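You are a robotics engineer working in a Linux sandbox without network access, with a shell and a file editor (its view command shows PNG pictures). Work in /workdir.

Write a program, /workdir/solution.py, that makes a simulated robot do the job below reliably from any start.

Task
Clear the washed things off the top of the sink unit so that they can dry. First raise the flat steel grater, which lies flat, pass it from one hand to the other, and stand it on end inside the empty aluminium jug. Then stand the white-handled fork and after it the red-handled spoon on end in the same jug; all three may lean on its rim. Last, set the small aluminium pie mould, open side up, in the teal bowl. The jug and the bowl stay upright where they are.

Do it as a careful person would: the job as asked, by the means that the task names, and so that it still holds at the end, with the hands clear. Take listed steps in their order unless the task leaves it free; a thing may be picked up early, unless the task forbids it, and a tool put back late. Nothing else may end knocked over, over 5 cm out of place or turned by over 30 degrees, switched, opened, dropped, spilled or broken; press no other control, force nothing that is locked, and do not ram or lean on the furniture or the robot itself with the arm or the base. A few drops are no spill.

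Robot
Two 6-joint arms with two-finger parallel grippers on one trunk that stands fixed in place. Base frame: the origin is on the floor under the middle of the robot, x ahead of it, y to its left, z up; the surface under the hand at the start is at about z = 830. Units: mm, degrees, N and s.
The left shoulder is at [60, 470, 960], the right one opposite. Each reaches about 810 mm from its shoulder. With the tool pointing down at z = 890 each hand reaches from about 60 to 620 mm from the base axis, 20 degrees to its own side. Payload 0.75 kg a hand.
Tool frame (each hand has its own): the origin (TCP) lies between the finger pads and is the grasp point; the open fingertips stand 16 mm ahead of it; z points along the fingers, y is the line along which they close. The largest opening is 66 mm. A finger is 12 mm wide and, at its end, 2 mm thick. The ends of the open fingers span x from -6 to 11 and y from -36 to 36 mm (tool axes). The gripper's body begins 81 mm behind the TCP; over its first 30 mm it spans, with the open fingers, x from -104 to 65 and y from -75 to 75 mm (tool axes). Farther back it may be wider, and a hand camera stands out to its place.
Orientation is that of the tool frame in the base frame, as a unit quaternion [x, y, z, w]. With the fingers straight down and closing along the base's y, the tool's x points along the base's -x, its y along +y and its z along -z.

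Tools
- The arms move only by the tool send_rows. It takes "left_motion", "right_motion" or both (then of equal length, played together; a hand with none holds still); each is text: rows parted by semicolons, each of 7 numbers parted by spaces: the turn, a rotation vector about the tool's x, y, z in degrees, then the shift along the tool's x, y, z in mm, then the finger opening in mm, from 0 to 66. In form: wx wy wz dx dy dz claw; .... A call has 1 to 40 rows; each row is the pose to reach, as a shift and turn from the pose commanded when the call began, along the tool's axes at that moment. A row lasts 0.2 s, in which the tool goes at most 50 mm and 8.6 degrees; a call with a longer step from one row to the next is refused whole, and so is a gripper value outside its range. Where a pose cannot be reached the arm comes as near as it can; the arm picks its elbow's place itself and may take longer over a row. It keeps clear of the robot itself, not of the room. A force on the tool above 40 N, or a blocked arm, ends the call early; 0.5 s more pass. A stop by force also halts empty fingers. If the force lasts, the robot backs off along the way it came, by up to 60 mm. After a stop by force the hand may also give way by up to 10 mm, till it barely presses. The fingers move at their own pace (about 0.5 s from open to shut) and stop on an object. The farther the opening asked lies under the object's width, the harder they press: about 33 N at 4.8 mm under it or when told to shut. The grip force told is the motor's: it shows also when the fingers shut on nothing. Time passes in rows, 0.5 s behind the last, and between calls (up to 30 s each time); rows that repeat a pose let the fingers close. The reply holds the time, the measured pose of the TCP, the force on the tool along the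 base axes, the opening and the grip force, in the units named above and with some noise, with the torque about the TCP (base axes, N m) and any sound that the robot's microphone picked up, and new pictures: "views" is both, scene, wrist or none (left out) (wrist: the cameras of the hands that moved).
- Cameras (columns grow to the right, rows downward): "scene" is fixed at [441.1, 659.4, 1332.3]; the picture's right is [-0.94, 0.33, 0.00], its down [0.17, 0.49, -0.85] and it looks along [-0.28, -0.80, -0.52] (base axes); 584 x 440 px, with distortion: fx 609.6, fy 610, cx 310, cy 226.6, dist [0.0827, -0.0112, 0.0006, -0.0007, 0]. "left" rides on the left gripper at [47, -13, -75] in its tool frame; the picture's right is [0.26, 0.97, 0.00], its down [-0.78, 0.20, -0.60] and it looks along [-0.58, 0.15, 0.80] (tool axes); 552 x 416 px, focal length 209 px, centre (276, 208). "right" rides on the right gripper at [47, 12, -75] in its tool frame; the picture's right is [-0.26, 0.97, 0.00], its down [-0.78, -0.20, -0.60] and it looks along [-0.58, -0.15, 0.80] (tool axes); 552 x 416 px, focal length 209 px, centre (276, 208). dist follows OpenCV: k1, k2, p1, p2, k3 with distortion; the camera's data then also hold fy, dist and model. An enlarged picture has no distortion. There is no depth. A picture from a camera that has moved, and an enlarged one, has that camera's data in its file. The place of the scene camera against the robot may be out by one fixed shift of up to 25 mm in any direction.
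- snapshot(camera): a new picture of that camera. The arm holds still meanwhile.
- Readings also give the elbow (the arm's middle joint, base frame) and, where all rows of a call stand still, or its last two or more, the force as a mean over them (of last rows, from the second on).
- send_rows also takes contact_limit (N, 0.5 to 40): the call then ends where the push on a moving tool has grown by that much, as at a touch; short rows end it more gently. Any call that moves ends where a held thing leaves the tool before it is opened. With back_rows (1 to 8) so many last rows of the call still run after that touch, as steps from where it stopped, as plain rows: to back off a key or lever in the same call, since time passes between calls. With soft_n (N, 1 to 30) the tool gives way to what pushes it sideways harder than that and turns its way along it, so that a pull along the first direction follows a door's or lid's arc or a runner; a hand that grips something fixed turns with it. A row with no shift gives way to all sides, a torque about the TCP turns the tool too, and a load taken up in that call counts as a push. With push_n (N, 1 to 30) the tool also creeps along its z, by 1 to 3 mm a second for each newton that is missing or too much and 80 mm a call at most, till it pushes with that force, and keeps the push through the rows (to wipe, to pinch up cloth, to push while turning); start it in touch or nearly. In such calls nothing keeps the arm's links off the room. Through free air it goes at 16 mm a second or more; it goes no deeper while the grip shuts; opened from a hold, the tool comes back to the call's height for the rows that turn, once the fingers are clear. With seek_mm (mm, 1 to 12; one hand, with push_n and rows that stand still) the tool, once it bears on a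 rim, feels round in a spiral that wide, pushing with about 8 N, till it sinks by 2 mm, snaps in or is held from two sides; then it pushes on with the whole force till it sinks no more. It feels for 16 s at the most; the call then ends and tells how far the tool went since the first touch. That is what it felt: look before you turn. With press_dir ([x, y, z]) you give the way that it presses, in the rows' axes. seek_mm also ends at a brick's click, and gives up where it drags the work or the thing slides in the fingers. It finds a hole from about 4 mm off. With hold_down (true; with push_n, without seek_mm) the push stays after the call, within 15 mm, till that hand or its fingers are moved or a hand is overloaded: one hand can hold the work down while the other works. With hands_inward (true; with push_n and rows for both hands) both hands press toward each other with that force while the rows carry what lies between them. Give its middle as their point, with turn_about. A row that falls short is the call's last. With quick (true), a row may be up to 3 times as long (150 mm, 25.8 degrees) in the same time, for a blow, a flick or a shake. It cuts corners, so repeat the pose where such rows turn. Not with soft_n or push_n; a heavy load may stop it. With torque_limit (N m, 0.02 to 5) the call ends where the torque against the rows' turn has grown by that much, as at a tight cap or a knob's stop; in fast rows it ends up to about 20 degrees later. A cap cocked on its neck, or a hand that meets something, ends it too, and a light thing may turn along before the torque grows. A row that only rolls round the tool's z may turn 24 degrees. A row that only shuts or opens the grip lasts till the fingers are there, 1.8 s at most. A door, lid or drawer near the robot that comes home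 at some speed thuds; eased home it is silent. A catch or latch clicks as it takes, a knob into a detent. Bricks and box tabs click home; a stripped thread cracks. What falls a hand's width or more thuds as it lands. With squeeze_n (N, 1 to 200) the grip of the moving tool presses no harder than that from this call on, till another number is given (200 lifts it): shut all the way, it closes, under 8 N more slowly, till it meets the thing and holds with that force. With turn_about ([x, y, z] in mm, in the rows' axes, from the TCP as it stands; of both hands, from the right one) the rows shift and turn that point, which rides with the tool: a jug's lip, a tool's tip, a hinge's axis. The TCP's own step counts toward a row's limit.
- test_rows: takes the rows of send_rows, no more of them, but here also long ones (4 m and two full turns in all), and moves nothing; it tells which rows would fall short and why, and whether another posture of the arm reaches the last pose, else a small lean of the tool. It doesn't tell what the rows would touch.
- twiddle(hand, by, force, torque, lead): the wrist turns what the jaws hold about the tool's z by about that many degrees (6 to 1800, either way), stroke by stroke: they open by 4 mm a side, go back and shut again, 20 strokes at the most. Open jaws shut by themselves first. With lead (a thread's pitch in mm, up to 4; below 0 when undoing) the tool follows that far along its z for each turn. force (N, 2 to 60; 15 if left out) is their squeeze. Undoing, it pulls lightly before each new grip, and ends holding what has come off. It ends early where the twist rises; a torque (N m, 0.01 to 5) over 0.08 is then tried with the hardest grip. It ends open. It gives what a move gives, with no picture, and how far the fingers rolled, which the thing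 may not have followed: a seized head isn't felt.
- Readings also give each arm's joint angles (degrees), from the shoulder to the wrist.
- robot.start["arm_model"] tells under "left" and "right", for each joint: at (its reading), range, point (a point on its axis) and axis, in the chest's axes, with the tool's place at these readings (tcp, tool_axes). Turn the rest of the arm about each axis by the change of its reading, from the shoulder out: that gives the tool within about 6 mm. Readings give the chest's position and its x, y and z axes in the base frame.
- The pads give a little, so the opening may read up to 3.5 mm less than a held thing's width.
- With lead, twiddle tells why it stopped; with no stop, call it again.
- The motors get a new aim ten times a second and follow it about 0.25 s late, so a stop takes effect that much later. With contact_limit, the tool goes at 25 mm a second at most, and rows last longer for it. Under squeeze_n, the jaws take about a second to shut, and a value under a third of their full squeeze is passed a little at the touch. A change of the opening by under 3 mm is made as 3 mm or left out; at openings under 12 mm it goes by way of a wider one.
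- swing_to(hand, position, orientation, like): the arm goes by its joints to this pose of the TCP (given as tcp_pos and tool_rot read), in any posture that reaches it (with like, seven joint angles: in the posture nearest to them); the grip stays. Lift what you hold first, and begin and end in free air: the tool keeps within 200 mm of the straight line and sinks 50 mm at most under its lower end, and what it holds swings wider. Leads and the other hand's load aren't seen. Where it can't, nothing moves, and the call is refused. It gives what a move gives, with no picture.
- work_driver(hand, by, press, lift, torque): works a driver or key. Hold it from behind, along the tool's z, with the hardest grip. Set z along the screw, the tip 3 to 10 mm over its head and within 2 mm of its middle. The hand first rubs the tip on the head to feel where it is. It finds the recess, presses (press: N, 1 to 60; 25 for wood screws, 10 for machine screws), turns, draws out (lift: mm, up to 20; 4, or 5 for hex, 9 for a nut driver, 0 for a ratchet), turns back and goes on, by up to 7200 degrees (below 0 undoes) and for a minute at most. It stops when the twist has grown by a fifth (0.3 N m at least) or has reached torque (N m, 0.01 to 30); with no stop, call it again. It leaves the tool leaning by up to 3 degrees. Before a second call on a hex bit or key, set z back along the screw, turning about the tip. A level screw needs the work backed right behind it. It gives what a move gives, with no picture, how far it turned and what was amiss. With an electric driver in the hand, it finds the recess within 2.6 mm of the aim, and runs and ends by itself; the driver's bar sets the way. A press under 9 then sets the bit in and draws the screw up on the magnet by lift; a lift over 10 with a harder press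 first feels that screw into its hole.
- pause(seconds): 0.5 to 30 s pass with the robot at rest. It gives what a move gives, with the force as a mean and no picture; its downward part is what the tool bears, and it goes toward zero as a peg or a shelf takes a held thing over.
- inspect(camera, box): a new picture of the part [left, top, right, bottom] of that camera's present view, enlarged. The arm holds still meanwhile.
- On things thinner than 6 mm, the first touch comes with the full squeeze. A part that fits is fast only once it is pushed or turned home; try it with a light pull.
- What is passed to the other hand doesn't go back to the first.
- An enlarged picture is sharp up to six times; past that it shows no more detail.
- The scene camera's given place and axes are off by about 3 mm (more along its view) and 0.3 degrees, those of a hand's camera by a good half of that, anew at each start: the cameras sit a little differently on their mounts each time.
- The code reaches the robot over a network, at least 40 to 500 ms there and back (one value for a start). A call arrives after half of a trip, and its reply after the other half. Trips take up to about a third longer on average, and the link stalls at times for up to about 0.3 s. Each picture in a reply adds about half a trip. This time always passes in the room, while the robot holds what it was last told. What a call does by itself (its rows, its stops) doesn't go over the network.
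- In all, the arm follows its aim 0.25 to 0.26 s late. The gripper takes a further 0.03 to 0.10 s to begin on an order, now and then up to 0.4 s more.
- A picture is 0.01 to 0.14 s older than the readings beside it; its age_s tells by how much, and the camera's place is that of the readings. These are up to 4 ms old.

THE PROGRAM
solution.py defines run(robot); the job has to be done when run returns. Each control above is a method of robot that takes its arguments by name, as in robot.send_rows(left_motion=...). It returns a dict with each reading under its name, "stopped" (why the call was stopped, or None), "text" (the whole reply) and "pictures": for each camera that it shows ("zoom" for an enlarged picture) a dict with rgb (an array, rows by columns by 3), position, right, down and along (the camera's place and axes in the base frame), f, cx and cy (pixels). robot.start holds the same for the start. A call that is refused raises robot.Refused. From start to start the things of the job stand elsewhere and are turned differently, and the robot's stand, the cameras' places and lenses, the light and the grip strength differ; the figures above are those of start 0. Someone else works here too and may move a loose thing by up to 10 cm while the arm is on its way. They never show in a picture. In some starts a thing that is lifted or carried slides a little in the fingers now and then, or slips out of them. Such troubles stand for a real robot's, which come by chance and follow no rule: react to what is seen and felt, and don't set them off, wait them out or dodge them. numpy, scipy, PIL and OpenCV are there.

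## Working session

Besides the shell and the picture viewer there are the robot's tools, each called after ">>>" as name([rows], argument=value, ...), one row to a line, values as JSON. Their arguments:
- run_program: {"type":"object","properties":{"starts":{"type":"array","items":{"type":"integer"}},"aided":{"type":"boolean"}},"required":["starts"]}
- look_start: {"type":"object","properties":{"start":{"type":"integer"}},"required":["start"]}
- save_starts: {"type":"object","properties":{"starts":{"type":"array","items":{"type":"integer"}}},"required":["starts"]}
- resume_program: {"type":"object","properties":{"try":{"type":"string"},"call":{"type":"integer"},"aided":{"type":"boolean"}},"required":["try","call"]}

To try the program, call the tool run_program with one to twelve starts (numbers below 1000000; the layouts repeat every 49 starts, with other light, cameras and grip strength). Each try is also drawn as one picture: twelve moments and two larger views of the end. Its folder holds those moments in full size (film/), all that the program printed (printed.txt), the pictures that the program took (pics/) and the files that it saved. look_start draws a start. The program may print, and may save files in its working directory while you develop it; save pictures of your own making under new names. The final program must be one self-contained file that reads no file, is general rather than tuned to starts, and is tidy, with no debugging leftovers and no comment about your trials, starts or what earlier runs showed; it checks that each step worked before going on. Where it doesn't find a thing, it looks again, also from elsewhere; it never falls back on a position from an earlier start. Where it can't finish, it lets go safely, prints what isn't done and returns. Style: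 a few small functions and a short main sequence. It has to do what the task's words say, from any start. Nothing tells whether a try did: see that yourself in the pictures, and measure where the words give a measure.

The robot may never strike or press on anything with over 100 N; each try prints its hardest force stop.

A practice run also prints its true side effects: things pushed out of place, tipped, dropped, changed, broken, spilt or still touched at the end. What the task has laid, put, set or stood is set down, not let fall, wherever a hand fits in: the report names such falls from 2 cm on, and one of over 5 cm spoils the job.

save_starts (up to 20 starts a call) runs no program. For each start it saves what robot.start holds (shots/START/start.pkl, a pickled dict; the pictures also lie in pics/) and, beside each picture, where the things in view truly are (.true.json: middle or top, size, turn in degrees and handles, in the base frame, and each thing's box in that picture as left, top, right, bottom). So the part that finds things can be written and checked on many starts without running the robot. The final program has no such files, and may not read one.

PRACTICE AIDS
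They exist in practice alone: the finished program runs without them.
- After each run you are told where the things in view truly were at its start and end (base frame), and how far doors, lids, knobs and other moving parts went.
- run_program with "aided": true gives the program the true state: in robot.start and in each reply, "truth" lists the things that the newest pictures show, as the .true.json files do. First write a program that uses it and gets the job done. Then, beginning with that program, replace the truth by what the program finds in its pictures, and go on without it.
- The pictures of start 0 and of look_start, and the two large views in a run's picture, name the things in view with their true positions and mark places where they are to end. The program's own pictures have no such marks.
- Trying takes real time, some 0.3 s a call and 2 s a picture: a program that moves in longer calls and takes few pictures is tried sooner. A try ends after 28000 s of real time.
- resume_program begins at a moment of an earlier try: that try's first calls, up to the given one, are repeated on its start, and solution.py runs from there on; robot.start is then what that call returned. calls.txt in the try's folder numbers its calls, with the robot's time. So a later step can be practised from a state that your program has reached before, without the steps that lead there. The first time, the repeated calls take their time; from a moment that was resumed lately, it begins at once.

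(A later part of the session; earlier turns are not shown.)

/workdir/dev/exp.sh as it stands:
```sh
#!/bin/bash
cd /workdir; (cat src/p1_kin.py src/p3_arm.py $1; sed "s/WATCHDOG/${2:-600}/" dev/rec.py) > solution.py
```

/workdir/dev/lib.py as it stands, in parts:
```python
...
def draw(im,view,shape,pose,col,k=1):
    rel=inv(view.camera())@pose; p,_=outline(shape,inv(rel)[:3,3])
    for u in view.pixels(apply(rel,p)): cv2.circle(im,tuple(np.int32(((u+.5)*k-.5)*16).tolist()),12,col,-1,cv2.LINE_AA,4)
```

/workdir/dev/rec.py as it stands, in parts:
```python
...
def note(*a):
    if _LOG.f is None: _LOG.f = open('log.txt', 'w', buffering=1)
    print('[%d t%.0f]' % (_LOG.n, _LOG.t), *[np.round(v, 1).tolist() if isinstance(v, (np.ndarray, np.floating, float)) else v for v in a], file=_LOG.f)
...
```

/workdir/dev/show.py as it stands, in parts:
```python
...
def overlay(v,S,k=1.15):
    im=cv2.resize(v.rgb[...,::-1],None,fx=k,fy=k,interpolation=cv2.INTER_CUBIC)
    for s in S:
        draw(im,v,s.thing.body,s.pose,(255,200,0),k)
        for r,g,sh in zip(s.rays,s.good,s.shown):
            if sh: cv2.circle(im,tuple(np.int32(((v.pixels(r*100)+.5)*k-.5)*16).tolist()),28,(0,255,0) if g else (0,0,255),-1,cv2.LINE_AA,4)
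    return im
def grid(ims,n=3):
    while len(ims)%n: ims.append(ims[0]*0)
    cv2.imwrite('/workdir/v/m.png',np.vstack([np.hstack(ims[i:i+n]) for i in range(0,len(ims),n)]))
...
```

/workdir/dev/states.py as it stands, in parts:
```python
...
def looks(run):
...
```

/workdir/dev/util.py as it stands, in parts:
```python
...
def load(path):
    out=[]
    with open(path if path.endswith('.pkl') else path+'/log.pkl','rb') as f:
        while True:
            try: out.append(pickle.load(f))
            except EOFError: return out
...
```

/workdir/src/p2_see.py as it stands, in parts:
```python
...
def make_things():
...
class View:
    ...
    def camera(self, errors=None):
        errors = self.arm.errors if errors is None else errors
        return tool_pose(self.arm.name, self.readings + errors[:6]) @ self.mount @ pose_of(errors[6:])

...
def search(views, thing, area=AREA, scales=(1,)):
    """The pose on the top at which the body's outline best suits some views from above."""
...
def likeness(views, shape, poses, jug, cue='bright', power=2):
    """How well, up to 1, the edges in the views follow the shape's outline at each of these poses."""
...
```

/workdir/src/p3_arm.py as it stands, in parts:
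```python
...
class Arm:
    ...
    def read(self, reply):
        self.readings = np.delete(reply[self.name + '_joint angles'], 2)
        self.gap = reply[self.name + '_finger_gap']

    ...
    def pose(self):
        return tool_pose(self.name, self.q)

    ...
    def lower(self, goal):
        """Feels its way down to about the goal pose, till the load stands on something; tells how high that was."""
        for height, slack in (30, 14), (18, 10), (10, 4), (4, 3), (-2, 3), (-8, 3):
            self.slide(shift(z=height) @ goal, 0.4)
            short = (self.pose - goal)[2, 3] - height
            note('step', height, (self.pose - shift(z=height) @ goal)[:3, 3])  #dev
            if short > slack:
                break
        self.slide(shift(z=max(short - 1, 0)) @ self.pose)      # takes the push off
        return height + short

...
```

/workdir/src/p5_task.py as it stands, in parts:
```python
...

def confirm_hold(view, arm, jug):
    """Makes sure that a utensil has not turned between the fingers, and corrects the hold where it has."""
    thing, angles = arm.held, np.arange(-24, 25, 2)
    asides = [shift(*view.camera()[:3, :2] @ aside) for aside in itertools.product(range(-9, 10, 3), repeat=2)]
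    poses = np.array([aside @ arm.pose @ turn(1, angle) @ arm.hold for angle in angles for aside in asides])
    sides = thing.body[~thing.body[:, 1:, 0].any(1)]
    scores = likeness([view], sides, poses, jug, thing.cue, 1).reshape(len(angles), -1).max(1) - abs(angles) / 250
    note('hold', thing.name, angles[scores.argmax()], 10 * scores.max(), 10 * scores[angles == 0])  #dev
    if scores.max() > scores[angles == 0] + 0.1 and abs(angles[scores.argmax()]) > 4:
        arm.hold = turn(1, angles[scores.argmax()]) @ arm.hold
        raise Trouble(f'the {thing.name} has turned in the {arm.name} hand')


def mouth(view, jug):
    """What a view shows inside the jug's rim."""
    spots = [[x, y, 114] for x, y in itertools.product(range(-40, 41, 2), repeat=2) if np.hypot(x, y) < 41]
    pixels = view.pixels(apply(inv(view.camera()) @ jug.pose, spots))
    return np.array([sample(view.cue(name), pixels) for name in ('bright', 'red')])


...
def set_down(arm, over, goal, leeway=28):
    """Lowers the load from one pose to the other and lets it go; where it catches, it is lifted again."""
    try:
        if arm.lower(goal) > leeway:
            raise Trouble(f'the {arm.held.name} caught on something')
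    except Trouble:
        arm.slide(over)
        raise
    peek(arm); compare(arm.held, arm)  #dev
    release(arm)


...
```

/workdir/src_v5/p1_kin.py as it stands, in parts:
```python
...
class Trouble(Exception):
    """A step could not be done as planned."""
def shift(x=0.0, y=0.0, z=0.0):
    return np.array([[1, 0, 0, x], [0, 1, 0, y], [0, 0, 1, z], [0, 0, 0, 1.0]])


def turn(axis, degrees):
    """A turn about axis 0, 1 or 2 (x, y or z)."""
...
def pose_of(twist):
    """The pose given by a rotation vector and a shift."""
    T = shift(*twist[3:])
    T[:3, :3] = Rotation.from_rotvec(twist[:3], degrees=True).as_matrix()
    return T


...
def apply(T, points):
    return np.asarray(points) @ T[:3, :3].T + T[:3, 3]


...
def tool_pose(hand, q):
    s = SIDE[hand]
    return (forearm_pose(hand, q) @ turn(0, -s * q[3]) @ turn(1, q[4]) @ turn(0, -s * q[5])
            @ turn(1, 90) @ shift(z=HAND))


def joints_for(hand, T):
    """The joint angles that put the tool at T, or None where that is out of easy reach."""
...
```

View /workdir/runs/016_start38/film.png

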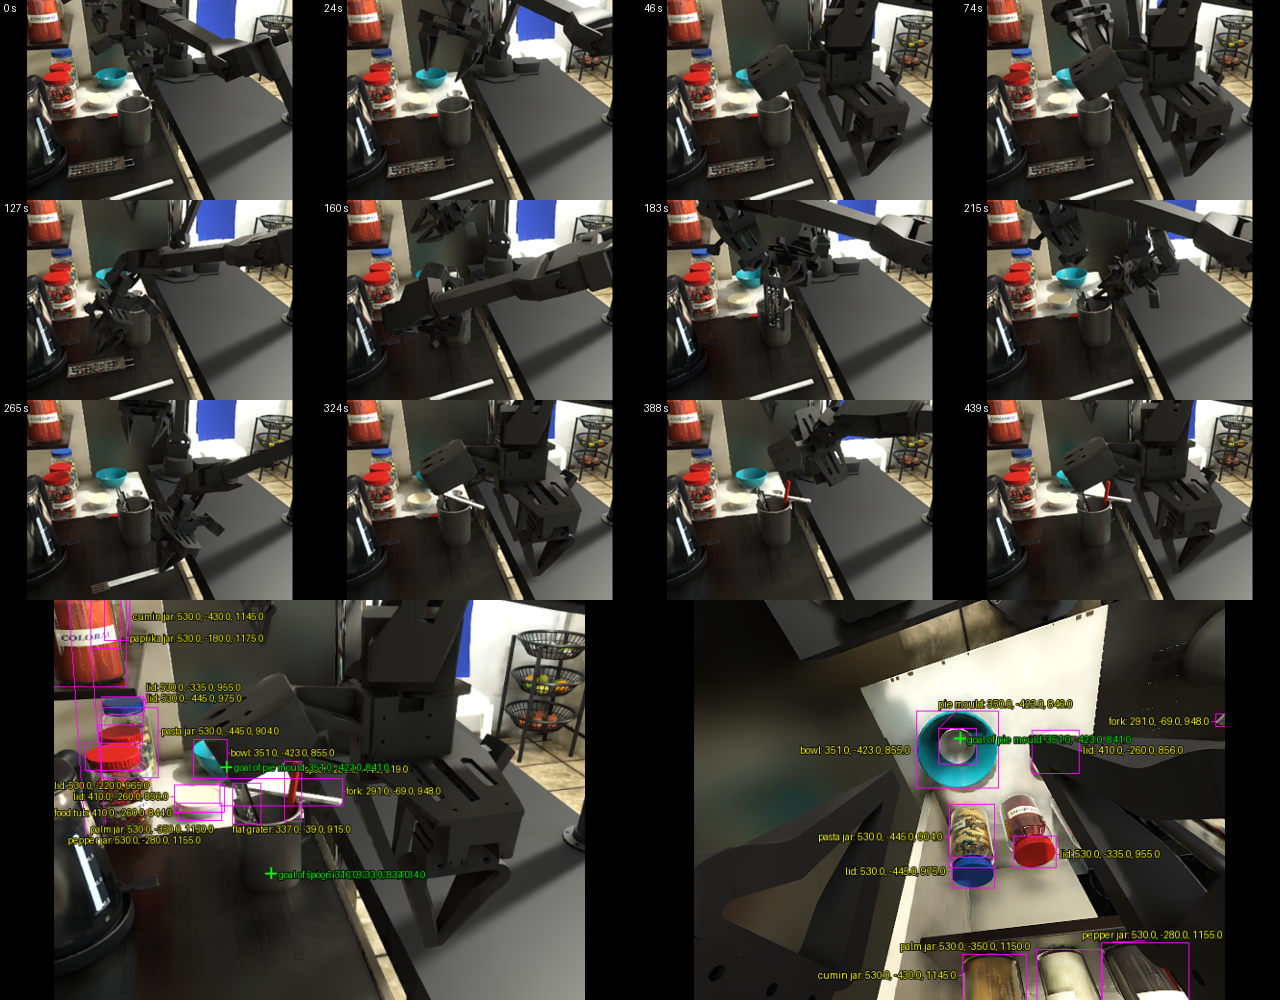

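```bash
cd /workdir; cp -r src src_v6; cat runs/016_start38/log.txt | cut -c1-200
```

```text
[27 t90] errors [-0.8, -0.7, 0.6, 0.5, 1.7, 0.5, -0.1, 0.1, 0.0, 1.0, -0.8, -3.7] [-0.5, -0.4, 0.3, 2.0, 0.5, 1.3, 0.3, -0.1, -0.1, -0.0, 0.8, 4.2]
[27 t90]   ? board [297.8, -257.9, 830.0]
[27 t90]   true jug age 3 [300.0, -42.0, 888.0] yaw -150.0 tilt 0 z [830.0, 945.0] est-true [-4.2, 2.8, 0.0]
[27 t90]   true bowl age 0 [354.0, -423.0, 855.0] yaw 166.0 tilt 0 z [830.0, 881.0] est-true [-2.0, 1.4, 0.0]
[27 t90]   true grater age 0 [418.0, 80.0, 835.0] yaw -90.0 tilt 90 z [830.0, 840.0] est-true [-2.7, 4.7, -1.0]
[27 t90]   true fork age 0 [346.0, 183.0, 833.0] yaw 8.0 tilt 0 z [830.0, 837.0] est-true [-5.1, 5.0, 1.0]
[27 t90]   true spoon age 0 [336.0, -170.0, 834.0] yaw 0.0 tilt 0 z [830.0, 837.0] est-true [-2.9, 1.9, 0.0]
[27 t90]   true mould age 0 [283.0, -282.0, 842.0] yaw 25.0 tilt 0 z [830.0, 853.0] est-true [-3.0, -0.5, 0.0]
[27 t90] cheapest take the grater 0.1
[27 t90] pick left [-0.0, -150.0, -0.0, -35.0, 0.0, 15.9] [0.0, 0.0, 0.0, 0.0, 0.0, 0.0]
[30 t129] confirm grater 9.6 9.0 [0.0, -0.0, 0.2]
[30 t129]   true grater age 0 [418.0, 80.0, 835.0] yaw -90.0 tilt 90 z [830.0, 840.0] est-true [-2.7, 4.7, -1.0]
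[32 t132] confirm grater 8.3 10.0 [-1.2, 0.3, 1.3]
[32 t132]   true grater age 0 [418.0, 80.0, 835.0] yaw -90.0 tilt 90 z [830.0, 840.0] est-true [-2.7, 4.6, -1.0]
[33 t135] touch [2.3, -3.1, 5.2]
[35 t138] gap grater 46.9
[37 t141]   true grater age 0 [414.0, 83.0, 872.0] yaw -90.0 tilt 89 z [865.0, 878.0] est-true [-1.8, 5.1, -0.4]
[37 t141] cheapest pass the grater 0.0
[39 t151] cheapest take the grater over 20.2
[42 t165]   true grater age 0 [325.0, 75.0, 1018.0] yaw -41.0 tilt 1 z [935.0, 1100.0] est-true [-5.3, 0.6, -4.2]
[45 t172] gap grater 46.7
[49 t179]   true grater age 0 [326.0, 76.0, 1019.0] yaw -41.0 tilt 1 z [937.0, 1102.0] est-true [-6.3, -0.4, -5.2]
[49 t179] cheapest stand the grater in the jug 18.9
[49 t179] cheapest watch the jug 5.8
[55 t196] confirm jug 9.4 9.0 [-1.3, -0.2, 0.2]
[55 t196]   true jug age 0 [300.0, -42.0, 888.0] yaw -150.0 tilt 0 z [830.0, 945.0] est-true [-4.2, 2.8, 0.0]
[55 t196]   true grater age 0 [336.0, -40.0, 1057.0] yaw -111.0 tilt 13 z [976.0, 1138.0] est-true [-6.7, 3.8, -4.8]
[55 t196] null 14.5
[56 t200] step 30 [0.7, -0.7, 0.5]
[57 t202] step 18 [0.9, -0.3, 0.5]
[58 t203] step 10 [1.0, 0.2, 0.8]
[59 t205] step 4 [0.6, -0.9, -1.1]
[60 t206] step -2 [0.1, -0.5, -0.4]
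[61 t207] step -8 [-0.1, 0.1, 4.4]
[63 t209]   true grater age 0 [336.0, -41.0, 916.0] yaw -111.0 tilt 13 z [835.0, 998.0] est-true [-7.4, 4.5, -4.0]
[70 t227] change grater 12.2
[70 t227]   true grater age 0 [338.0, -40.0, 915.0] yaw -107.0 tilt 14 z [834.0, 996.0] est-true [-9.4, 3.5, -3.0]
[70 t227]   true jug age 0 [300.0, -42.0, 888.0] yaw -150.0 tilt 0 z [830.0, 945.0] est-true [-4.2, 2.8, 0.0]
[72 t236] cheapest take the fork 0.1
[72 t236] pick left [177.3, 0.0, 31.3, -52.0, 0.0, 16.1] [0.0, 0.0, 0.0, 0.0, 0.0, 0.0]
[75 t247] confirm fork 10.0 7.8 [1.0, -0.5, -0.0]
[75 t247]   true fork age 0 [346.0, 183.0, 833.0] yaw 8.0 tilt 0 z [830.0, 837.0] est-true [-5.1, 5.0, 1.0]
[77 t251] confirm fork 10.0 7.2 [-0.1, -0.1, 0.0]
[77 t251]   true fork age 0 [346.0, 183.0, 833.0] yaw 8.0 tilt 0 z [830.0, 837.0] est-true [-4.0, 4.5, 1.0]
[78 t254] touch [-0.6, -0.8, 4.2]
[80 t257] gap fork 10.8
[82 t260]   true fork age 0 [346.0, 184.0, 878.0] yaw 8.0 tilt 1 z [874.0, 882.0] est-true [-5.3, 4.2, 0.8]
[82 t260] cheapest stand the fork in the jug 0.0
[82 t260] cheapest watch the jug 1.2
[88 t278] confirm jug 9.0 9.0 [2.2, 0.4, 0.1]
[88 t278]   true jug age 0 [300.0, -42.0, 888.0] yaw -150.0 tilt 0 z [830.0, 945.0] est-true [-4.2, 2.8, 0.0]
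[88 t278] hold fork 0 1.2 [1.2]
[88 t278]   true fork age 0 [329.0, -49.0, 1102.0] yaw -46.0 tilt 146 z [1048.0, 1156.0] est-true [-37.6, 35.7, -29.8]
[88 t278] null 7.2
[89 t284] step 30 [1.2, 0.0, 1.5]
[90 t286] step 18 [0.4, -0.0, -0.8]
[91 t287] step 10 [-1.5, -0.6, 0.7]
[92 t289] step 4 [-0.3, -0.7, 0.2]
[93 t290] step -2 [-0.3, 1.1, -1.5]
[94 t292] step -8 [0.4, 0.9, -0.7]
[96 t293]   true fork age 0 [332.0, -51.0, 977.0] yaw -45.0 tilt 173 z [963.0, 992.0] est-true [-43.7, 45.2, -60.4]
[101 t310] change fork 35.6
[101 t310]   true fork age 0 [303.0, -55.0, 948.0] yaw -48.0 tilt 180 z [945.0, 952.0] est-true [-14.7, 49.2, -31.4]
[101 t310]   true jug age 0 [300.0, -42.0, 888.0] yaw -150.0 tilt 0 z [830.0, 945.0] est-true [-4.2, 2.8, 0.0]
[102 t315] cheapest take the spoon 1.8
[102 t315] pick right [171.7, 0.0, 54.1, -44.0, 0.0, 15.5] [0.0, 0.0, 0.0, 0.0, 0.0, 0.0]
[105 t326] confirm spoon 10.0 10.0 [0.2, 1.0, -0.5]
[105 t326]   true spoon age 0 [336.0, -170.0, 834.0] yaw 0.0 tilt 0 z [830.0, 837.0] est-true [-2.9, 1.9, 0.0]
[107 t330] confirm spoon 10.0 9.4 [-1.1, 0.1, -2.0]
[107 t330]   true spoon age 0 [336.0, -170.0, 834.0] yaw 0.0 tilt 0 z [830.0, 837.0] est-true [-2.7, 3.0, 0.0]
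[108 t333] touch [-0.8, 1.0, 3.0]
[110 t337] gap spoon 10.8
[112 t340]   true spoon age 0 [336.0, -170.0, 879.0] yaw 0.0 tilt 0 z [875.0, 883.0] est-true [-4.4, 2.1, -0.8]
[112 t340] cheapest stand the spoon in the jug 1.3
[112 t340] cheapest watch the jug 2.0
[118 t360] confirm jug 8.3 7.9 [0.4, 1.2, 0.2]
[118 t360]   true jug age 0 [300.0, -42.0, 888.0] yaw -150.0 tilt 0 z [830.0, 945.0] est-true [-4.2, 2.8, 0.0]
[118 t360] hold spoon -2 7.1 [6.3]
[118 t360]   true spoon age 0 [294.0, -43.0, 1063.0] yaw 32.0 tilt 101 z [977.0, 1148.0] est-true [-4.7, 1.7, 0.8]
[118 t360] null 23.5
[119 t365] step 30 [1.7, 0.9, 0.7]
[120 t367] step 18 [-0.5, 0.3, -0.5]
[121 t368] step 10 [-0.9, -0.2, -0.5]
[122 t370] step 4 [-0.6, 0.9, 2.1]
[123 t371] step -2 [0.1, 2.3, 7.7]
[125 t373]   true spoon age 0 [288.0, -44.0, 919.0] yaw 32.0 tilt 102 z [833.0, 1004.0] est-true [-6.0, 0.8, 5.2]
[131 t388] change spoon 39.8
[131 t388]   true spoon age 0 [285.0, -44.0, 919.0] yaw 28.0 tilt 103 z [834.0, 1003.0] est-true [-3.0, 0.8, 5.2]
[131 t388]   true jug age 0 [300.0, -42.0, 888.0] yaw -150.0 tilt 0 z [830.0, 945.0] est-true [-4.2, 2.8, 0.0]
[132 t392] cheapest take the mould 0.0
[132 t392] pick right [0.0, 165.0, 0.0, 0.0, 0.0, 26.0] [0.0, 0.0, 0.0, 0.0, 0.0, 0.0]
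[134 t396] confirm mould 10.0 10.0 [-0.1, 2.3, 1.4]
[134 t396]   true mould age 0 [283.0, -282.0, 842.0] yaw 25.0 tilt 0 z [830.0, 853.0] est-true [-3.0, -0.5, 0.0]
[136 t399] confirm mould 10.0 9.2 [0.0, 0.3, 1.4]
[136 t399]   true mould age 0 [283.0, -282.0, 842.0] yaw 25.0 tilt 0 z [830.0, 853.0] est-true [-3.1, 1.8, 0.0]
[139 t405] gap mould 58.2
[141 t408]   true mould age 0 [281.0, -282.0, 892.0] yaw 26.0 tilt 1 z [880.0, 904.0] est-true [-2.6, 2.2, -1.3]
[141 t408] cheapest set the mould in the bowl 0.0
[144 t413] confirm bowl 7.2 3.5 [-0.8, 0.7, 1.0]
[144 t413]   true bowl age 0 [354.0, -423.0, 855.0] yaw 166.0 tilt 0 z [830.0, 881.0] est-true [-2.0, 1.4, 0.0]
[145 t416] step 30 [0.6, -1.2, 2.4]
[146 t417] step 18 [-0.4, -0.1, 0.3]
[147 t419] step 10 [1.1, 0.3, -0.5]
[148 t420] step 4 [-1.0, -0.4, -0.2]
[149 t422] step -2 [-0.1, -0.4, 1.1]
[150 t423] step -8 [4.2, 0.9, 4.9]
[152 t424]   true mould age 0 [355.0, -422.0, 846.0] yaw 24.0 tilt 0 z [834.0, 857.0] est-true [-1.1, 2.2, -3.1]
[156 t436] confirm mould 10.0 10.0 [-8.7, -0.4, 6.2]
[156 t436]   true mould age 0 [350.0, -423.0, 846.0] yaw 25.0 tilt 0 z [834.0, 857.0] est-true [3.9, 3.2, -3.1]
```

```bash
cd /workdir; for d in runs/015_* runs/016_*; do grep -A1 "\] hold" $d/log.txt | grep -v '^--' | paste - - | sed -E "s/\[[0-9]+ t[0-9]+\]//2; s/true (fork|spoon) age [0-9]+ \[[^]]*\]//; s/ z \[[^]]*\]//" | sed "s|^|${d#runs/} |"; done | cut -c1-130
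```

```text
015_start11 [88 t288] hold fork 2 4.5 [4.4]	    yaw -47.0 tilt 99 est-true [-3.4, 2.5, 0.0]
015_start11 [130 t400] hold spoon 8 7.1 [1.0]	 TROUBLE the spoon has turned in the right hand
015_start11 [139 t429] hold spoon 2 7.1 [6.9]	    yaw 86.0 tilt 100 est-true [-0.1, -0.3, -2.9]
015_start15 [87 t280] hold fork 0 5.1 [5.1]	    yaw -44.0 tilt 99 est-true [1.2, 4.4, -1.9]
015_start15 [118 t365] hold spoon -2 7.2 [6.4]	    yaw 27.0 tilt 101 est-true [-1.6, 2.5, 0.3]
015_start17 [122 t374] hold fork 4 5.5 [3.9]	    yaw 137.0 tilt 103 est-true [1.4, 6.8, -0.8]
015_start17 [169 t514] hold spoon 0 7.0 [7.0]	    yaw 27.0 tilt 99 est-true [5.1, 1.6, 0.5]
015_start18 [91 t299] hold fork 2 3.7 [3.7]	    yaw -25.0 tilt 99 est-true [5.2, 3.5, -0.1]
015_start18 [122 t381] hold spoon 0 6.3 [6.3]	    yaw 82.0 tilt 100 est-true [9.5, -3.1, -4.5]
015_start19 [86 t286] hold fork 0 3.5 [3.5]	    yaw -45.0 tilt 99 est-true [-3.0, 3.2, 0.3]
015_start19 [129 t392] hold spoon -8 6.5 [1.4]	 TROUBLE the spoon has turned in the right hand
015_start19 [136 t405] hold spoon -2 7.3 [7.3]	    yaw 42.0 tilt 100 est-true [-4.6, -5.1, 4.6]
015_start21 [88 t270] hold fork 0 3.6 [3.6]	    yaw -45.0 tilt 100 est-true [0.7, 1.1, -2.3]
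015_start21 [119 t351] hold spoon 0 7.1 [7.1]	    yaw 49.0 tilt 100 est-true [0.6, -1.8, -2.6]
015_start22 [90 t312] hold fork 0 3.6 [3.6]	    yaw -28.0 tilt 99 est-true [2.2, -3.2, -0.0]
015_start22 [120 t399] hold spoon 0 7.0 [7.0]	    yaw 45.0 tilt 100 est-true [3.7, -5.4, -0.7]
015_start23 [89 t276] hold fork 6 3.8 [2.0]	 TROUBLE the fork has turned in the left hand
015_start23 [96 t285] hold fork 0 5.3 [5.3]	    yaw -29.0 tilt 100 est-true [-0.7, 0.4, 0.8]
015_start23 [176 t503] hold spoon 4 7.1 [5.2]	    yaw 25.0 tilt 103 est-true [-5.6, -4.1, -4.3]
015_start24 [90 t330] hold fork 0 3.8 [3.8]	    yaw -26.0 tilt 100 est-true [-6.6, 1.8, -1.1]
015_start24 [123 t431] hold spoon 0 6.6 [6.6]	    yaw 83.0 tilt 99 est-true [-4.1, 2.6, -0.6]
015_start25 [85 t261] hold fork 0 4.7 [4.7]	    yaw -45.0 tilt 99 est-true [-5.9, 2.7, -1.4]
015_start25 [116 t342] hold spoon -2 6.9 [5.9]	    yaw 24.0 tilt 97 est-true [-3.2, -0.0, 2.9]
015_start26 [87 t278] hold fork 2 5.5 [5.4]	    yaw -46.0 tilt 100 est-true [5.6, 2.4, -1.5]
015_start26 [118 t359] hold spoon -2 6.9 [6.6]	    yaw 29.0 tilt 99 est-true [4.7, 1.6, -2.0]
015_start3 [84 t276] hold fork -4 3.3 [2.0]	    yaw -29.0 tilt 103 est-true [-5.9, 5.8, -0.4]
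015_start3 [115 t360] hold spoon 0 7.4 [7.4]	    yaw 85.0 tilt 100 est-true [1.5, -0.4, 3.0]
016_start2 [86 t271] hold fork -2 3.3 [2.9]	    yaw -28.0 tilt 102 est-true [-1.9, 3.0, -1.1]
016_start2 [116 t346] hold spoon 0 7.1 [7.1]	    yaw 45.0 tilt 99 est-true [0.1, 2.7, -3.2]
016_start27 [88 t300] hold fork 0 4.7 [4.7]	    yaw -47.0 tilt 100 est-true [-1.1, -3.9, -1.7]
016_start27 [120 t389] hold spoon 0 7.2 [7.2]	    yaw 26.0 tilt 99 est-true [-5.7, -6.1, -2.2]
016_start28 [104 t339] hold fork 0 4.9 [4.9]	    yaw -41.0 tilt 98 est-true [4.0, -0.9, 2.2]
016_start28 [132 t423] hold spoon -2 6.7 [6.7]	    yaw 28.0 tilt 99 est-true [2.6, -2.9, -2.5]
016_start29 [87 t293] hold fork 0 5.8 [5.8]	    yaw -47.0 tilt 99 est-true [0.6, -1.3, -3.7]
016_start29 [118 t383] hold spoon 8 6.4 [3.1]	 TROUBLE the spoon has turned in the right hand
016_start29 [126 t409] hold spoon -4 7.3 [7.0]	    yaw 89.0 tilt 101 est-true [1.5, -7.9, 9.7]
016_start31 [91 t296] hold fork 0 3.2 [3.2]	    yaw -35.0 tilt 99 est-true [0.8, 3.9, -3.0]
016_start31 [122 t377] hold spoon 0 6.8 [6.8]	    yaw 42.0 tilt 99 est-true [1.2, 1.1, -3.7]
016_start32 [87 t279] hold fork -2 5.8 [4.4]	    yaw -30.0 tilt 102 est-true [-4.2, 3.4, 2.0]
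016_start32 [117 t358] hold spoon -2 7.1 [7.0]	    yaw 69.0 tilt 97 est-true [1.2, -1.4, 7.2]
016_start33 [88 t283] hold fork 4 3.4 [1.7]	    yaw -23.0 tilt 104 est-true [-2.4, 1.2, -4.0]
016_start33 [119 t365] hold spoon 0 6.8 [6.8]	    yaw 24.0 tilt 99 est-true [0.6, -1.0, -1.1]
016_start35 [87 t288] hold fork 0 3.4 [3.4]	    yaw -28.0 tilt 99 est-true [-0.6, 1.7, 1.1]
016_start35 [117 t372] hold spoon -4 5.9 [3.2]	    yaw 67.0 tilt 102 est-true [-1.8, -4.5, -3.1]
016_start36 [90 t297] hold fork -2 3.2 [3.1]	    yaw -45.0 tilt 100 est-true [-2.1, 3.0, 1.5]
016_start36 [120 t383] hold spoon 0 7.4 [7.4]	    yaw 47.0 tilt 99 est-true [-4.0, 1.2, -1.7]
016_start37 [84 t274] hold fork -2 5.3 [4.7]	    yaw -48.0 tilt 100 est-true [0.1, 6.5, -2.9]
016_start37 [114 t353] hold spoon 4 6.6 [2.3]	    yaw 25.0 tilt 104 est-true [-7.0, 1.3, -3.1]
016_start38 [88 t278] hold fork 0 1.2 [1.2]	    yaw -46.0 tilt 146 est-true [-37.6, 35.7, -29.8]
016_start38 [118 t360] hold spoon -2 7.1 [6.3]	    yaw 32.0 tilt 101 est-true [-4.7, 1.7, 0.8]
```

```bash
cd /workdir; python3 - <<'E'
import glob,re
for d in sorted(glob.glob('runs/01[56]_*')):
    L=open(d+'/log.txt').read().splitlines(); out=[]
    for i,l in enumerate(L):
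        if '] step' in l and '] step' not in L[i+1]:
            m=re.search(r'step (-?\d+) \[.*, (-?[\d.]+)\]',l); t=re.search(r'true (\w+).* z \[([\d.]+)',L[i+1])
            out.append('%s %s/%s z%s'%(t.group(1)[:2] if t else '?',m.group(1),m.group(2),t.group(2)[:3] if t else '?'))
    print(d[5:],' | '.join(out))
E
cat dev/show.py dev/lib.py dev/states.py
```

```text
015_start11 gr -2/4.1 z834 | fo -2/4.9 z833 | sp -8/4.3 z834 | mo -8/4.1 z834
015_start15 gr 4/3.4 z834 | fo -8/5.8 z834 | sp -8/7.7 z834 | mo -8/1.9 z832
015_start17 gr -8/7.0 z834 | fo -8/5.7 z834 | sp -8/8.0 z834 | mo -8/2.9 z828
015_start18 gr -8/4.2 z834 | fo -8/7.2 z833 | sp -8/2.5 z834 | mo -8/6.4 z834
015_start19 gr -8/6.0 z834 | fo -8/8.3 z833 | sp -2/5.5 z833 | mo -8/3.9 z834
015_start21 gr -8/5.3 z834 | fo -8/5.8 z833 | sp -8/5.6 z834 | mo -8/1.9 z831
015_start22 gr -8/7.3 z834 | fo -8/7.4 z833 | sp -8/5.6 z834 | mo -8/4.2 z834
015_start23 gr -2/6.5 z834 | fo -2/3.3 z833 | sp -8/2.3 z834 | mo -8/3.6 z834
015_start24 gr -8/3.7 z834 | fo -8/6.6 z833 | sp -8/7.0 z834 | mo -8/5.2 z834
015_start25 gr -2/5.8 z834 | fo -8/6.1 z833 | sp -2/4.7 z834 | mo -8/5.5 z833
015_start26 gr -8/5.9 z834 | fo -8/4.9 z833 | sp -8/5.6 z834 | mo -8/7.1 z834
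015_start3 gr -8/6.4 z834 | fo -8/5.2 z833 | sp -2/5.0 z834 | mo -8/6.2 z834
016_start2 gr -2/6.6 z834 | fo -8/5.1 z833 | sp -8/4.9 z834 | mo -8/2.9 z834
016_start27 gr 4/3.1 z834 | fo -8/5.7 z833 | sp -8/5.0 z834 | mo -8/4.4 z834
016_start28 gr -8/1.2 z834 | fo -2/3.5 z833 | sp -8/4.9 z834 | mo -8/5.8 z834
016_start29 gr -8/5.7 z834 | fo -8/4.4 z833 | sp 4/4.8 z834 | mo -8/5.0 z833
016_start31 gr -8/6.6 z834 | fo -8/4.8 z833 | sp -8/4.3 z834 | mo -8/3.9 z834
016_start32 gr -8/5.5 z834 | fo -2/8.4 z833 | sp 4/4.3 z834 | mo -8/4.6 z834
016_start33 gr -2/4.7 z834 | fo -8/2.5 z833 | sp -8/5.1 z834 | mo -8/1.7 z834
016_start35 gr -8/7.6 z834 | fo -2/6.3 z833 | sp -8/4.8 z834 | mo -8/2.6 z831
016_start36 gr -8/5.3 z834 | fo -8/7.3 z833 | sp -8/4.6 z834 | mo -8/5.7 z834
016_start37 gr 4/4.8 z834 | fo -8/3.5 z833 | sp -8/5.9 z834 | mo -8/4.5 z834
016_start38 gr -8/4.4 z835 | fo -8/-0.7 z963 | sp -2/7.7 z833 | mo -8/4.9 z834
"""show.py run:call:thing ... -> v/m.png with the sighting's edges (green good, red shown but bad)"""
import sys; sys.path.insert(0,'/workdir/dev')
from states import *
def overlay(v,S,k=1.15):
    im=cv2.resize(v.rgb[...,::-1],None,fx=k,fy=k,interpolation=cv2.INTER_CUBIC)
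    for s in S:
        draw(im,v,s.thing.body,s.pose,(255,200,0),k)
        for r,g,sh in zip(s.rays,s.good,s.shown):
            if sh: cv2.circle(im,tuple(np.int32(((v.pixels(r*100)+.5)*k-.5)*16).tolist()),28,(0,255,0) if g else (0,0,255),-1,cv2.LINE_AA,4)
    return im
def grid(ims,n=3):
    while len(ims)%n: ims.append(ims[0]*0)
    cv2.imwrite('/workdir/v/m.png',np.vstack([np.hstack(ims[i:i+n]) for i in range(0,len(ims),n)]))
if __name__=='__main__':
    ims=[]; C={}
    for a in sys.argv[1:]:
        run,call,name=a.split(':'); C.setdefault(run,None); C[run]=C[run] or looks('/workdir/runs/'+run)
        s=[s for s in C[run] if s['call']==int(call)][0]; T={t.name:t for t in make_things()}
        S=[sight(s['view'],T[name],s['things'][name])] if name else []
        im=overlay(s['view'],S); cv2.putText(im,a+(' q%.2f p%.2f w%.2f'%(S[0].quality,S[0].pinned,S[0].whole) if S else ''),(5,15),0,.5,(0,255,255)); ims.append(im)
    grid(ims)
import sys,os; sys.path.insert(0,'/workdir/dev')
from util import *
np.set_printoptions(linewidth=200,suppress=True,precision=1)
for _p in sorted(glob.glob('/workdir/src/p*.py')): exec(compile(open(_p).read(),_p,'exec'))
def note(*a): pass
class FakeArm:
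    def __init__(s,name): s.name=name; s.errors=np.zeros(12); s.opening=s.gap=66; s.held=None
def views_of(run):
    V,L=survey_views(run); arms={h:FakeArm(h) for h in SIDE}; out=[]
    for h,q,p in V: arms[h].readings=q; out.append(View(arms[h],p))
    return arms,out,L
OFF={'grater':-11.3,'fork':-16.25,'spoon':-21.25}
def true_pose(L,name):
    x,y,a=L[name]
    if name=='grater': a+=180
    return shift(x,y,TOP)@turn(2,a)@shift(OFF.get(name,0))
def draw(im,view,shape,pose,col,k=1):
    rel=inv(view.camera())@pose; p,_=outline(shape,inv(rel)[:3,3])
    for u in view.pixels(apply(rel,p)): cv2.circle(im,tuple(np.int32(((u+.5)*k-.5)*16).tolist()),12,col,-1,cv2.LINE_AA,4)
"""views with program state and truth for a full run"""
import sys; sys.path.insert(0,'/workdir/dev')
from lib import *
NAMES = {'flat grater': 'grater', 'fork': 'fork', 'spoon': 'spoon', 'pie mould': 'mould', 'bowl': 'bowl', 'aluminium jug': 'jug'}
def looks(run):
    L=load(run); S=load(run+'/states.pkl'); out=[]
    for s in S:
        m,a,r=L[s['call']]; arms={}
        for h,d in s['arms'].items():
            A=arms[h]=FakeArm(h); A.__dict__.update(d); A.held={t.name:t for t in make_things()}.get(A.held); A.q=A.readings+A.errors[:6]; A.pose=tool_pose(h,A.q)
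        s['A']=arms; s['view']=View(arms[s['arm']],r['pictures'][s['arm']]); s['truth']={NAMES[t['name']]:t for t in r.get('truth') or [] if t['name'] in NAMES}; out.append(s)
    return out
```

```bash
cd /workdir; cat > dev/t_hold2.py <<'E'
import sys,re,time; sys.path.insert(0,'/workdir/dev')
from show import *
ims=[]
def scores_of(view,arm,jug,angles):
    thing=arm.held
    asides=[shift(*view.camera()[:3,:2]@a) for a in itertools.product(range(-9,10,3),repeat=2)]
    poses=np.array([a@arm.pose@turn(1,g)@arm.hold for g in angles for a in asides])
    sides=thing.body[~thing.body[:,1:,0].any(1)]
    return likeness([view],sides,poses,jug,thing.cue,1).reshape(len(angles),-1).max(1)
for run in sys.argv[1:]:
    calls=[int(re.match(r'\[(\d+)',l).group(1)) for l in open(run+'/log.txt') if '] hold' in l]
    S={s['call']:s for s in looks(run)}
    for c in calls:
        s=S[c]; arm=[a for a in s['A'].values() if a.held][0]; jug=make_things()[1]; jug.pose=s['things']['jug']
        angles=np.arange(-90,91,2); t=time.time(); sc=scores_of(s['view'],arm,jug,angles)
        near=abs(angles)<=12
        print(run[5:],c,arm.held.name,'near %d %.2f'%(angles[near][sc[near].argmax()],sc[near].max()),'far %d %.2f'%(angles[~near][sc[~near].argmax()],sc[~near].max()),'%.1fs'%(time.time()-t))
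        if run.endswith('38'):
            im=overlay(s['view'],[]); draw(im,s['view'],arm.held.body,arm.pose@arm.hold,(0,255,255),1.15); draw(im,s['view'],arm.held.body,arm.pose@turn(1,angles[sc.argmax()])@arm.hold,(0,255,0),1.15); ims.append(im)
grid(ims,2)
E
OMP_NUM_THREADS=1 timeout 550 python3 dev/t_hold2.py runs/016_* runs/015_start{11,17,19,23,3,18}
```

```text
016_start2 86 fork near -2 0.33 far 24 0.27 6.3s
016_start2 116 spoon near 0 0.71 far -14 0.17 6.0s
016_start27 88 fork near 0 0.47 far -72 0.17 5.4s
016_start27 120 spoon near 0 0.72 far -14 0.12 5.4s
016_start28 104 fork near 0 0.49 far 72 0.21 9.1s
016_start28 132 spoon near -2 0.68 far 54 0.17 4.2s
016_start29 87 fork near 0 0.58 far -70 0.26 7.1s
016_start29 118 spoon near 8 0.67 far 14 0.30 3.1s
016_start29 126 spoon near -4 0.74 far -14 0.46 5.0s
016_start31 91 fork near 0 0.32 far 16 0.20 11.3s
016_start31 122 spoon near 0 0.68 far -14 0.18 3.5s
016_start32 87 fork near -2 0.59 far -58 0.17 6.1s
016_start32 117 spoon near -2 0.72 far 88 0.17 3.1s
016_start33 88 fork near 4 0.35 far -38 0.28 8.1s
016_start33 119 spoon near 0 0.68 far -14 0.13 3.7s
016_start35 87 fork near 0 0.34 far -34 0.19 10.7s
016_start35 117 spoon near -4 0.61 far -80 0.18 5.3s
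016_start36 90 fork near -2 0.33 far 32 0.27 6.6s
016_start36 120 spoon near -2 0.74 far 62 0.16 4.4s
016_start37 84 fork near -2 0.54 far 70 0.17 5.8s
016_start37 114 spoon near 6 0.68 far 26 0.15 4.2s
016_start38 88 fork near 0 0.12 far -46 0.55 5.3s
016_start38 118 spoon near -2 0.72 far -28 0.14 4.4s
015_start11 88 fork near 2 0.46 far 56 0.17 5.4s
015_start11 130 spoon near 8 0.74 far 14 0.24 3.8s
015_start11 139 spoon near 2 0.72 far -14 0.22 3.6s
015_start17 122 fork near 4 0.57 far 40 0.15 5.0s
015_start17 169 spoon near 0 0.70 far -14 0.14 4.5s
015_start19 86 fork near 0 0.35 far -28 0.21 6.8s
015_start19 129 spoon near -8 0.69 far -14 0.38 5.4s
015_start19 136 spoon near -2 0.74 far 14 0.12 4.6s
015_start23 89 fork near 6 0.40 far 14 0.18 5.5s
015_start23 96 fork near 0 0.53 far -86 0.16 4.9s
015_start23 176 spoon near 4 0.72 far 14 0.17 4.1s
015_start3 84 fork near -4 0.34 far 20 0.19 9.9s
015_start3 115 spoon near 0 0.74 far -14 0.30 5.1s
015_start18 91 fork near 2 0.38 far -86 0.34 9.2s
015_start18 122 spoon near -2 0.63 far -14 0.24 4.7s
```

View /workdir/v/m.png

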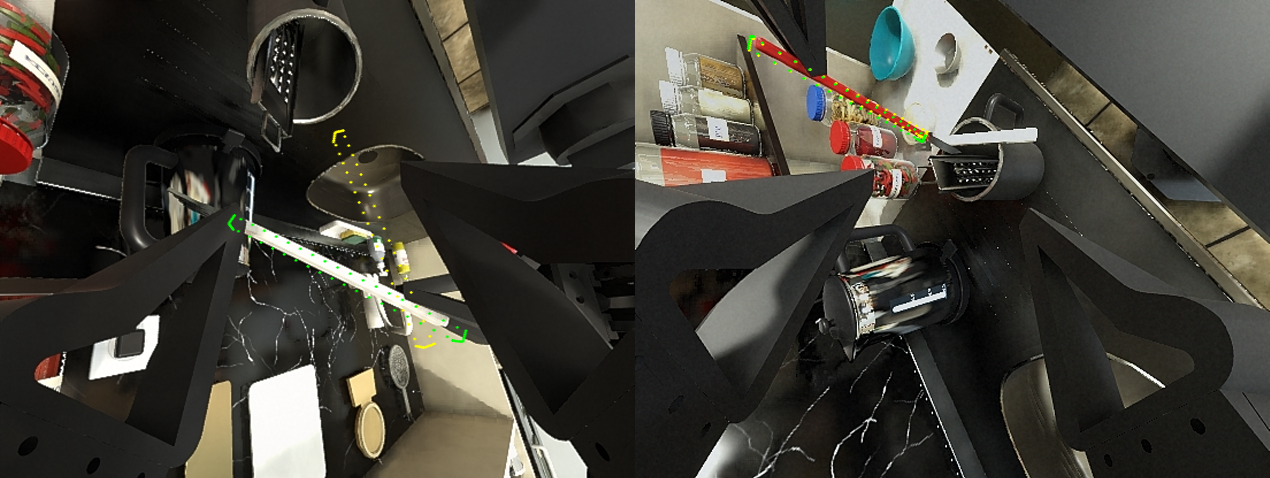

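```bash
cd /workdir; cat > dev/t_path.py <<'E'
"""t_path.py run a b: nominal way of the load's ends between calls a and b"""
import sys; sys.path.insert(0,'/workdir/dev')
from states import *
run,a,b=sys.argv[1],int(sys.argv[2]),int(sys.argv[3])
L=load(run); S=[s for s in looks(run) if s['call']>=a][0]
arm=[x for x in S['A'].values() if x.held][0]; h=arm.name; th=arm.held
last=None
for i,(m,k,r) in enumerate(L[:b+1]):
    if i>a and m=='send_rows' and h+'_motion' in k:
        T0=tool_pose(h,last)
        rows=[np.array(x.split(),float) for x in k[h+'_motion'].split(';')]
        print('call',i,len(rows),'rows; gap',r[h+'_finger_gap'],'grip',r[h+'_gripper_force'])
        for row in rows[::3]+rows[-1:]:
            T=tool_pose(h,joints_for(h,T0@pose_of(row[:6]))+arm.errors[:6]); P=T@arm.hold
            print('  tcp',T[:3,3].round(),'z',T[:3,2].round(2)*10,'tip',apply(P,[th.ends[1],0,4]).round(),'butt',apply(P,[th.ends[0],0,4]).round())
    if h+'_joint angles' in r: last=np.delete(r[h+'_joint angles'],2)
E
python3 dev/t_path.py runs/016_start38 82 88
```

```text
call 85 40 rows; gap 10.8 grip 29.5
  tcp [275. 176. 894.] z [ 3.4  0.5 -9.4] tip [434. 202. 882.] butt [251. 172. 881.]
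  tcp [277. 171. 898.] z [ 3.6  0.3 -9.3] tip [435. 203. 890.] butt [254. 165. 886.]
  tcp [284. 162. 908.] z [ 4.1  0.  -9.1] tip [439. 209. 905.] butt [263. 153. 895.]
  tcp [293. 148. 924.] z [ 4.8 -0.5 -8.8] tip [439. 216. 924.] butt [274. 135. 910.]
  tcp [301. 132. 942.] z [ 5.4 -1.1 -8.3] tip [436. 221. 939.] butt [285. 115. 930.]
  tcp [307. 117. 962.] z [ 6.  -1.7 -7.8] tip [430. 221. 948.] butt [294.  95. 953.]
  tcp [311. 101. 983.] z [ 6.4 -2.4 -7.3] tip [422. 215. 953.] butt [301.  77. 978.]
  tcp [ 314.   86. 1005.] z [ 6.8 -3.  -6.7] tip [413. 203. 954.] butt [ 306.   61. 1004.]
  tcp [ 314.   72. 1028.] z [ 7.1 -3.7 -6. ] tip [403. 184. 954.] butt [ 308.   46. 1033.]
  tcp [ 312.   57. 1052.] z [ 7.3 -4.3 -5.3] tip [391. 158. 954.] butt [ 309.   33. 1062.]
  tcp [ 308.   44. 1076.] z [ 7.4 -4.9 -4.6] tip [378. 127. 957.] butt [ 307.   22. 1091.]
  tcp [ 302.   32. 1101.] z [ 7.4 -5.5 -3.9] tip [363.  91. 963.] butt [ 303.   13. 1120.]
  tcp [ 295.   21. 1125.] z [ 7.3 -6.1 -3.2] tip [345.  51. 975.] butt [ 297.    6. 1148.]
  tcp [ 286.   12. 1148.] z [ 7.1 -6.5 -2.5] tip [326.  14. 992.] butt [ 290.    1. 1173.]
  tcp [ 286.   12. 1148.] z [ 7.1 -6.5 -2.5] tip [326.  14. 992.] butt [ 290.    1. 1173.]
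call 86 8 rows; gap 10.8 grip 29.3
  tcp [ 285.   10. 1151.] z [ 7.1 -6.6 -2.4] tip [321.   6. 994.] butt [ 289.    1. 1176.]
  tcp [ 280.    5. 1164.] z [ 7.  -6.8 -2.1] tip [ 309.  -14. 1007.] butt [ 285.   -1. 1189.]
  tcp [ 277.    4. 1169.] z [ 6.9 -6.9 -1.9] tip [ 304.  -23. 1012.] butt [ 283.   -2. 1195.]
  tcp [ 277.    4. 1169.] z [ 6.9 -6.9 -1.9] tip [ 304.  -23. 1012.] butt [ 283.   -2. 1195.]
call 87 6 rows; gap 10.8 grip 29.0
  tcp [ 279.    1. 1146.] z [ 7.  -6.8 -2.1] tip [304. -21. 988.] butt [ 285.   -6. 1172.]
  tcp [ 278.    1. 1120.] z [ 6.9 -6.9 -2.2] tip [303. -20. 962.] butt [ 284.   -5. 1145.]
  tcp [ 278.    1. 1112.] z [ 6.9 -6.9 -2.2] tip [303. -19. 954.] butt [ 284.   -5. 1138.]
```

```bash
cd /workdir; python3 - <<'E'
import re
p='src/p5_task.py'; s=open(p).read()
a=s.index('def confirm_hold'); b=s.index('def mouth')
s=s[:a]+'''def confirm_hold(view, arm, jug):
    """Makes sure that a utensil has not turned between the fingers, and corrects the hold where it has."""
    thing, angles = arm.held, np.arange(-90, 91, 3)
    asides = [shift(*view.camera()[:3, :2] @ aside) for aside in itertools.product(range(-9, 10, 3), repeat=2)]
    poses = np.array([aside @ arm.pose @ turn(1, angle) @ arm.hold for angle in angles for aside in asides])
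    sides = thing.body[~thing.body[:, 1:, 0].any(1)]
    scores = likeness([view], sides, poses, jug, thing.cue, 1).reshape(len(angles), -1).max(1)
    scores -= np.minimum(abs(angles) / 250, 0.1)
    unturned = scores[abs(angles) < 4].max()
    note('hold', thing.name, angles[scores.argmax()], 10 * scores.max(), 10 * unturned)  #dev
    if scores.max() > unturned + 0.08:
        arm.hold = turn(1, angles[scores.argmax()]) @ arm.hold
        raise Trouble(f'the {thing.name} has turned in the {arm.name} hand')
    if unturned < 0.2:
        raise Trouble(f'the {thing.name} does not show in the {arm.name} hand')


'''+s[b:]
s=s.replace('''        if arm.lower(goal) > leeway:
            raise Trouble(f'the {arm.held.name} caught on something')
''','''        if not -11 < arm.lower(goal) < leeway:
            raise Trouble(f'the {arm.held.name} did not come to stand where it should')
''')
s=s.replace('"""Lowers the load from one pose to the other and lets it go; where it catches, it is lifted again."""','"""Lowers the load from one pose to the other and lets it go; it is lifted again if it catches or meets nothing."""')
open(p,'w').write(s)
p='src/p3_arm.py'; s=open(p).read()
s=s.replace('''        for height, slack in (30, 14), (18, 10), (10, 4), (4, 3), (-2, 3), (-8, 3):
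''','''        steps = [(30, 14), (18, 10), (10, 4), (4, 3), (-2, 3), (-8, 3), (-14, 3)]       # heights and the shortfalls allowed
        for height, slack in steps if self.held.ends else steps[:-1]:
''')
open(p,'w').write(s)
E
cat dev/mock2.py; cat dev/t_plan.py
```

```text
"""dry run with true layout instead of vision: checks planning/motion code paths.  env FAIL=k: k-th step raises; SLIP=p random slips"""
import sys,os,time; sys.path.insert(0,'/workdir/dev')
from mock import *
from layouts import layout
os.makedirs('/tmp/mock',exist_ok=True); os.chdir('/tmp/mock')
for n in map(int,sys.argv[1:]):
    g={}; exec(compile(open('/workdir/solution.py').read(),'solution.py','exec'),g); m=Mock(n); L=layout(n)
    if 'jug' not in L: L['jug']={5:np.array([336,-106,16.]),9:np.array([378,-88,-131.])}[n]
    L['board']=np.array([L['grater'][0]-120,L['grater'][1]-339,0]); OFF={'grater':-11.3,'fork':-16.25,'spoon':-21.25}
    def true(t):
        x,y,a=L[t.name]; t.pose=g['shift'](x,y,830)@g['turn'](2,a+180*(t.name=='grater'))@g['shift'](OFF.get(t.name,0)); t.lost=False
    def interp(arms,things,views):
        for t in things: true(t)
    def conf(v,t,slack=0):
        t.lost=False
        if t.name==os.environ.get('FAIL'): raise g['Trouble']('mock confirm')
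    def close(arm,t,grasp): arm.grip(t.width); arm.held,arm.hold=t,np.linalg.inv(grasp)
    g['interpret']=interp; g['search']=lambda *a,**k:g['shift'](*L['mould'][:2],830); g['confirm']=conf; g['confirm_hold']=lambda *a:None; g['close_on']=close
    g['mouth']=lambda v,j:np.random.rand(2,100); g['find']=lambda s,t:true(t) if t.lost else None
    rng=np.random.default_rng(n); P=float(os.environ.get('SLIP',0)); rd=g['Arm'].read
    def read(s,r):
        rd(s,r)
        if getattr(s,'held',None) and rng.random()<P: s.gap=0
    g['Arm'].read=read
    t0=time.time(); g['run'](m)
    print(n,'calls',m.n,'%.0fs'%(time.time()-t0),flush=True)
"""plans the whole job on true layouts with ideal arms (no rows): t_plan.py a b [move]"""
import sys; sys.path.insert(0,'/workdir/dev')
from lib import *
import time,types,lib
from layouts import layout
st=pickle.load(open('/workdir/shots/0/start.pkl','rb'))
class R: start=st
def follow(s,path,opening=None):
    s.readings=np.array(path[-1],float)
    if opening is not None: s.opening=opening
    s.gap=s.opening
    if s.held: s.held.pose=s.pose@s.hold
Arm.follow=follow; Arm.look=lambda s:types.SimpleNamespace(arm=s,readings=s.readings)
OUT=[]
def nt(*a):
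    if a[0]=='cheapest': OUT.append('%s%.0f'%(''.join(w[0] for w in a[1].split()[:3] if w!='the'),a[2]))
    if a[0]=='pick': OUT.append('%s:x%.0f'%(a[1][0],a[2][3]))
    if a[0]=='change': OUT.append('|')
    if a[0]=='TROUBLE': OUT.append('!!%s'%a[1])
lib.note=nt; lib.compare=lib.peek=lambda *a:None; lib.print=lambda *a:None
lib.mouth=lambda v,j:np.random.rand(2,100)
def conf(v,t,slack=0): t.lost=False
def close(arm,t,grasp): arm.grip(t.width); arm.held,arm.hold=t,inv(grasp)
lib.confirm_hold=lambda *a:None; lib.confirm=conf; lib.close_on=close; lib.find=lambda s,t:None
_sw=shortest_way
def sw(st,free):
    t=time.time(); w=_sw(st,free)
    if w is None or len(w)>2 or time.time()-t>1.5: OUT.append('<%s/%d,%.0fs>'%(None if w is None else len(w),len(st),time.time()-t))
    return w
lib.shortest_way=sw
def one(n,L):
    L['board']=np.array([L['grater'][0]-120,L['grater'][1]-339,0]); OUT.clear(); t0=time.time()
    def sv(scene):
        for a in scene.arms: a.readings=PARK.copy()
        for t in scene.things: t.pose,t.lost=true_pose(L,t.name),False; t.home=t.pose
    lib.survey=sv; run(R)
    print(n,' '.join(OUT)[:260],f'{time.time()-t0:.0f}s',flush=True)
def lay(n):
    L=layout(n)
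    if 'jug' not in L: L['jug']={5:np.array([336,-106,16.]),9:np.array([378,-88,-131.])}[n]
    return L
if __name__=='__main__':
    for n in map(int,sys.argv[1:]): one(n,lay(n))
```

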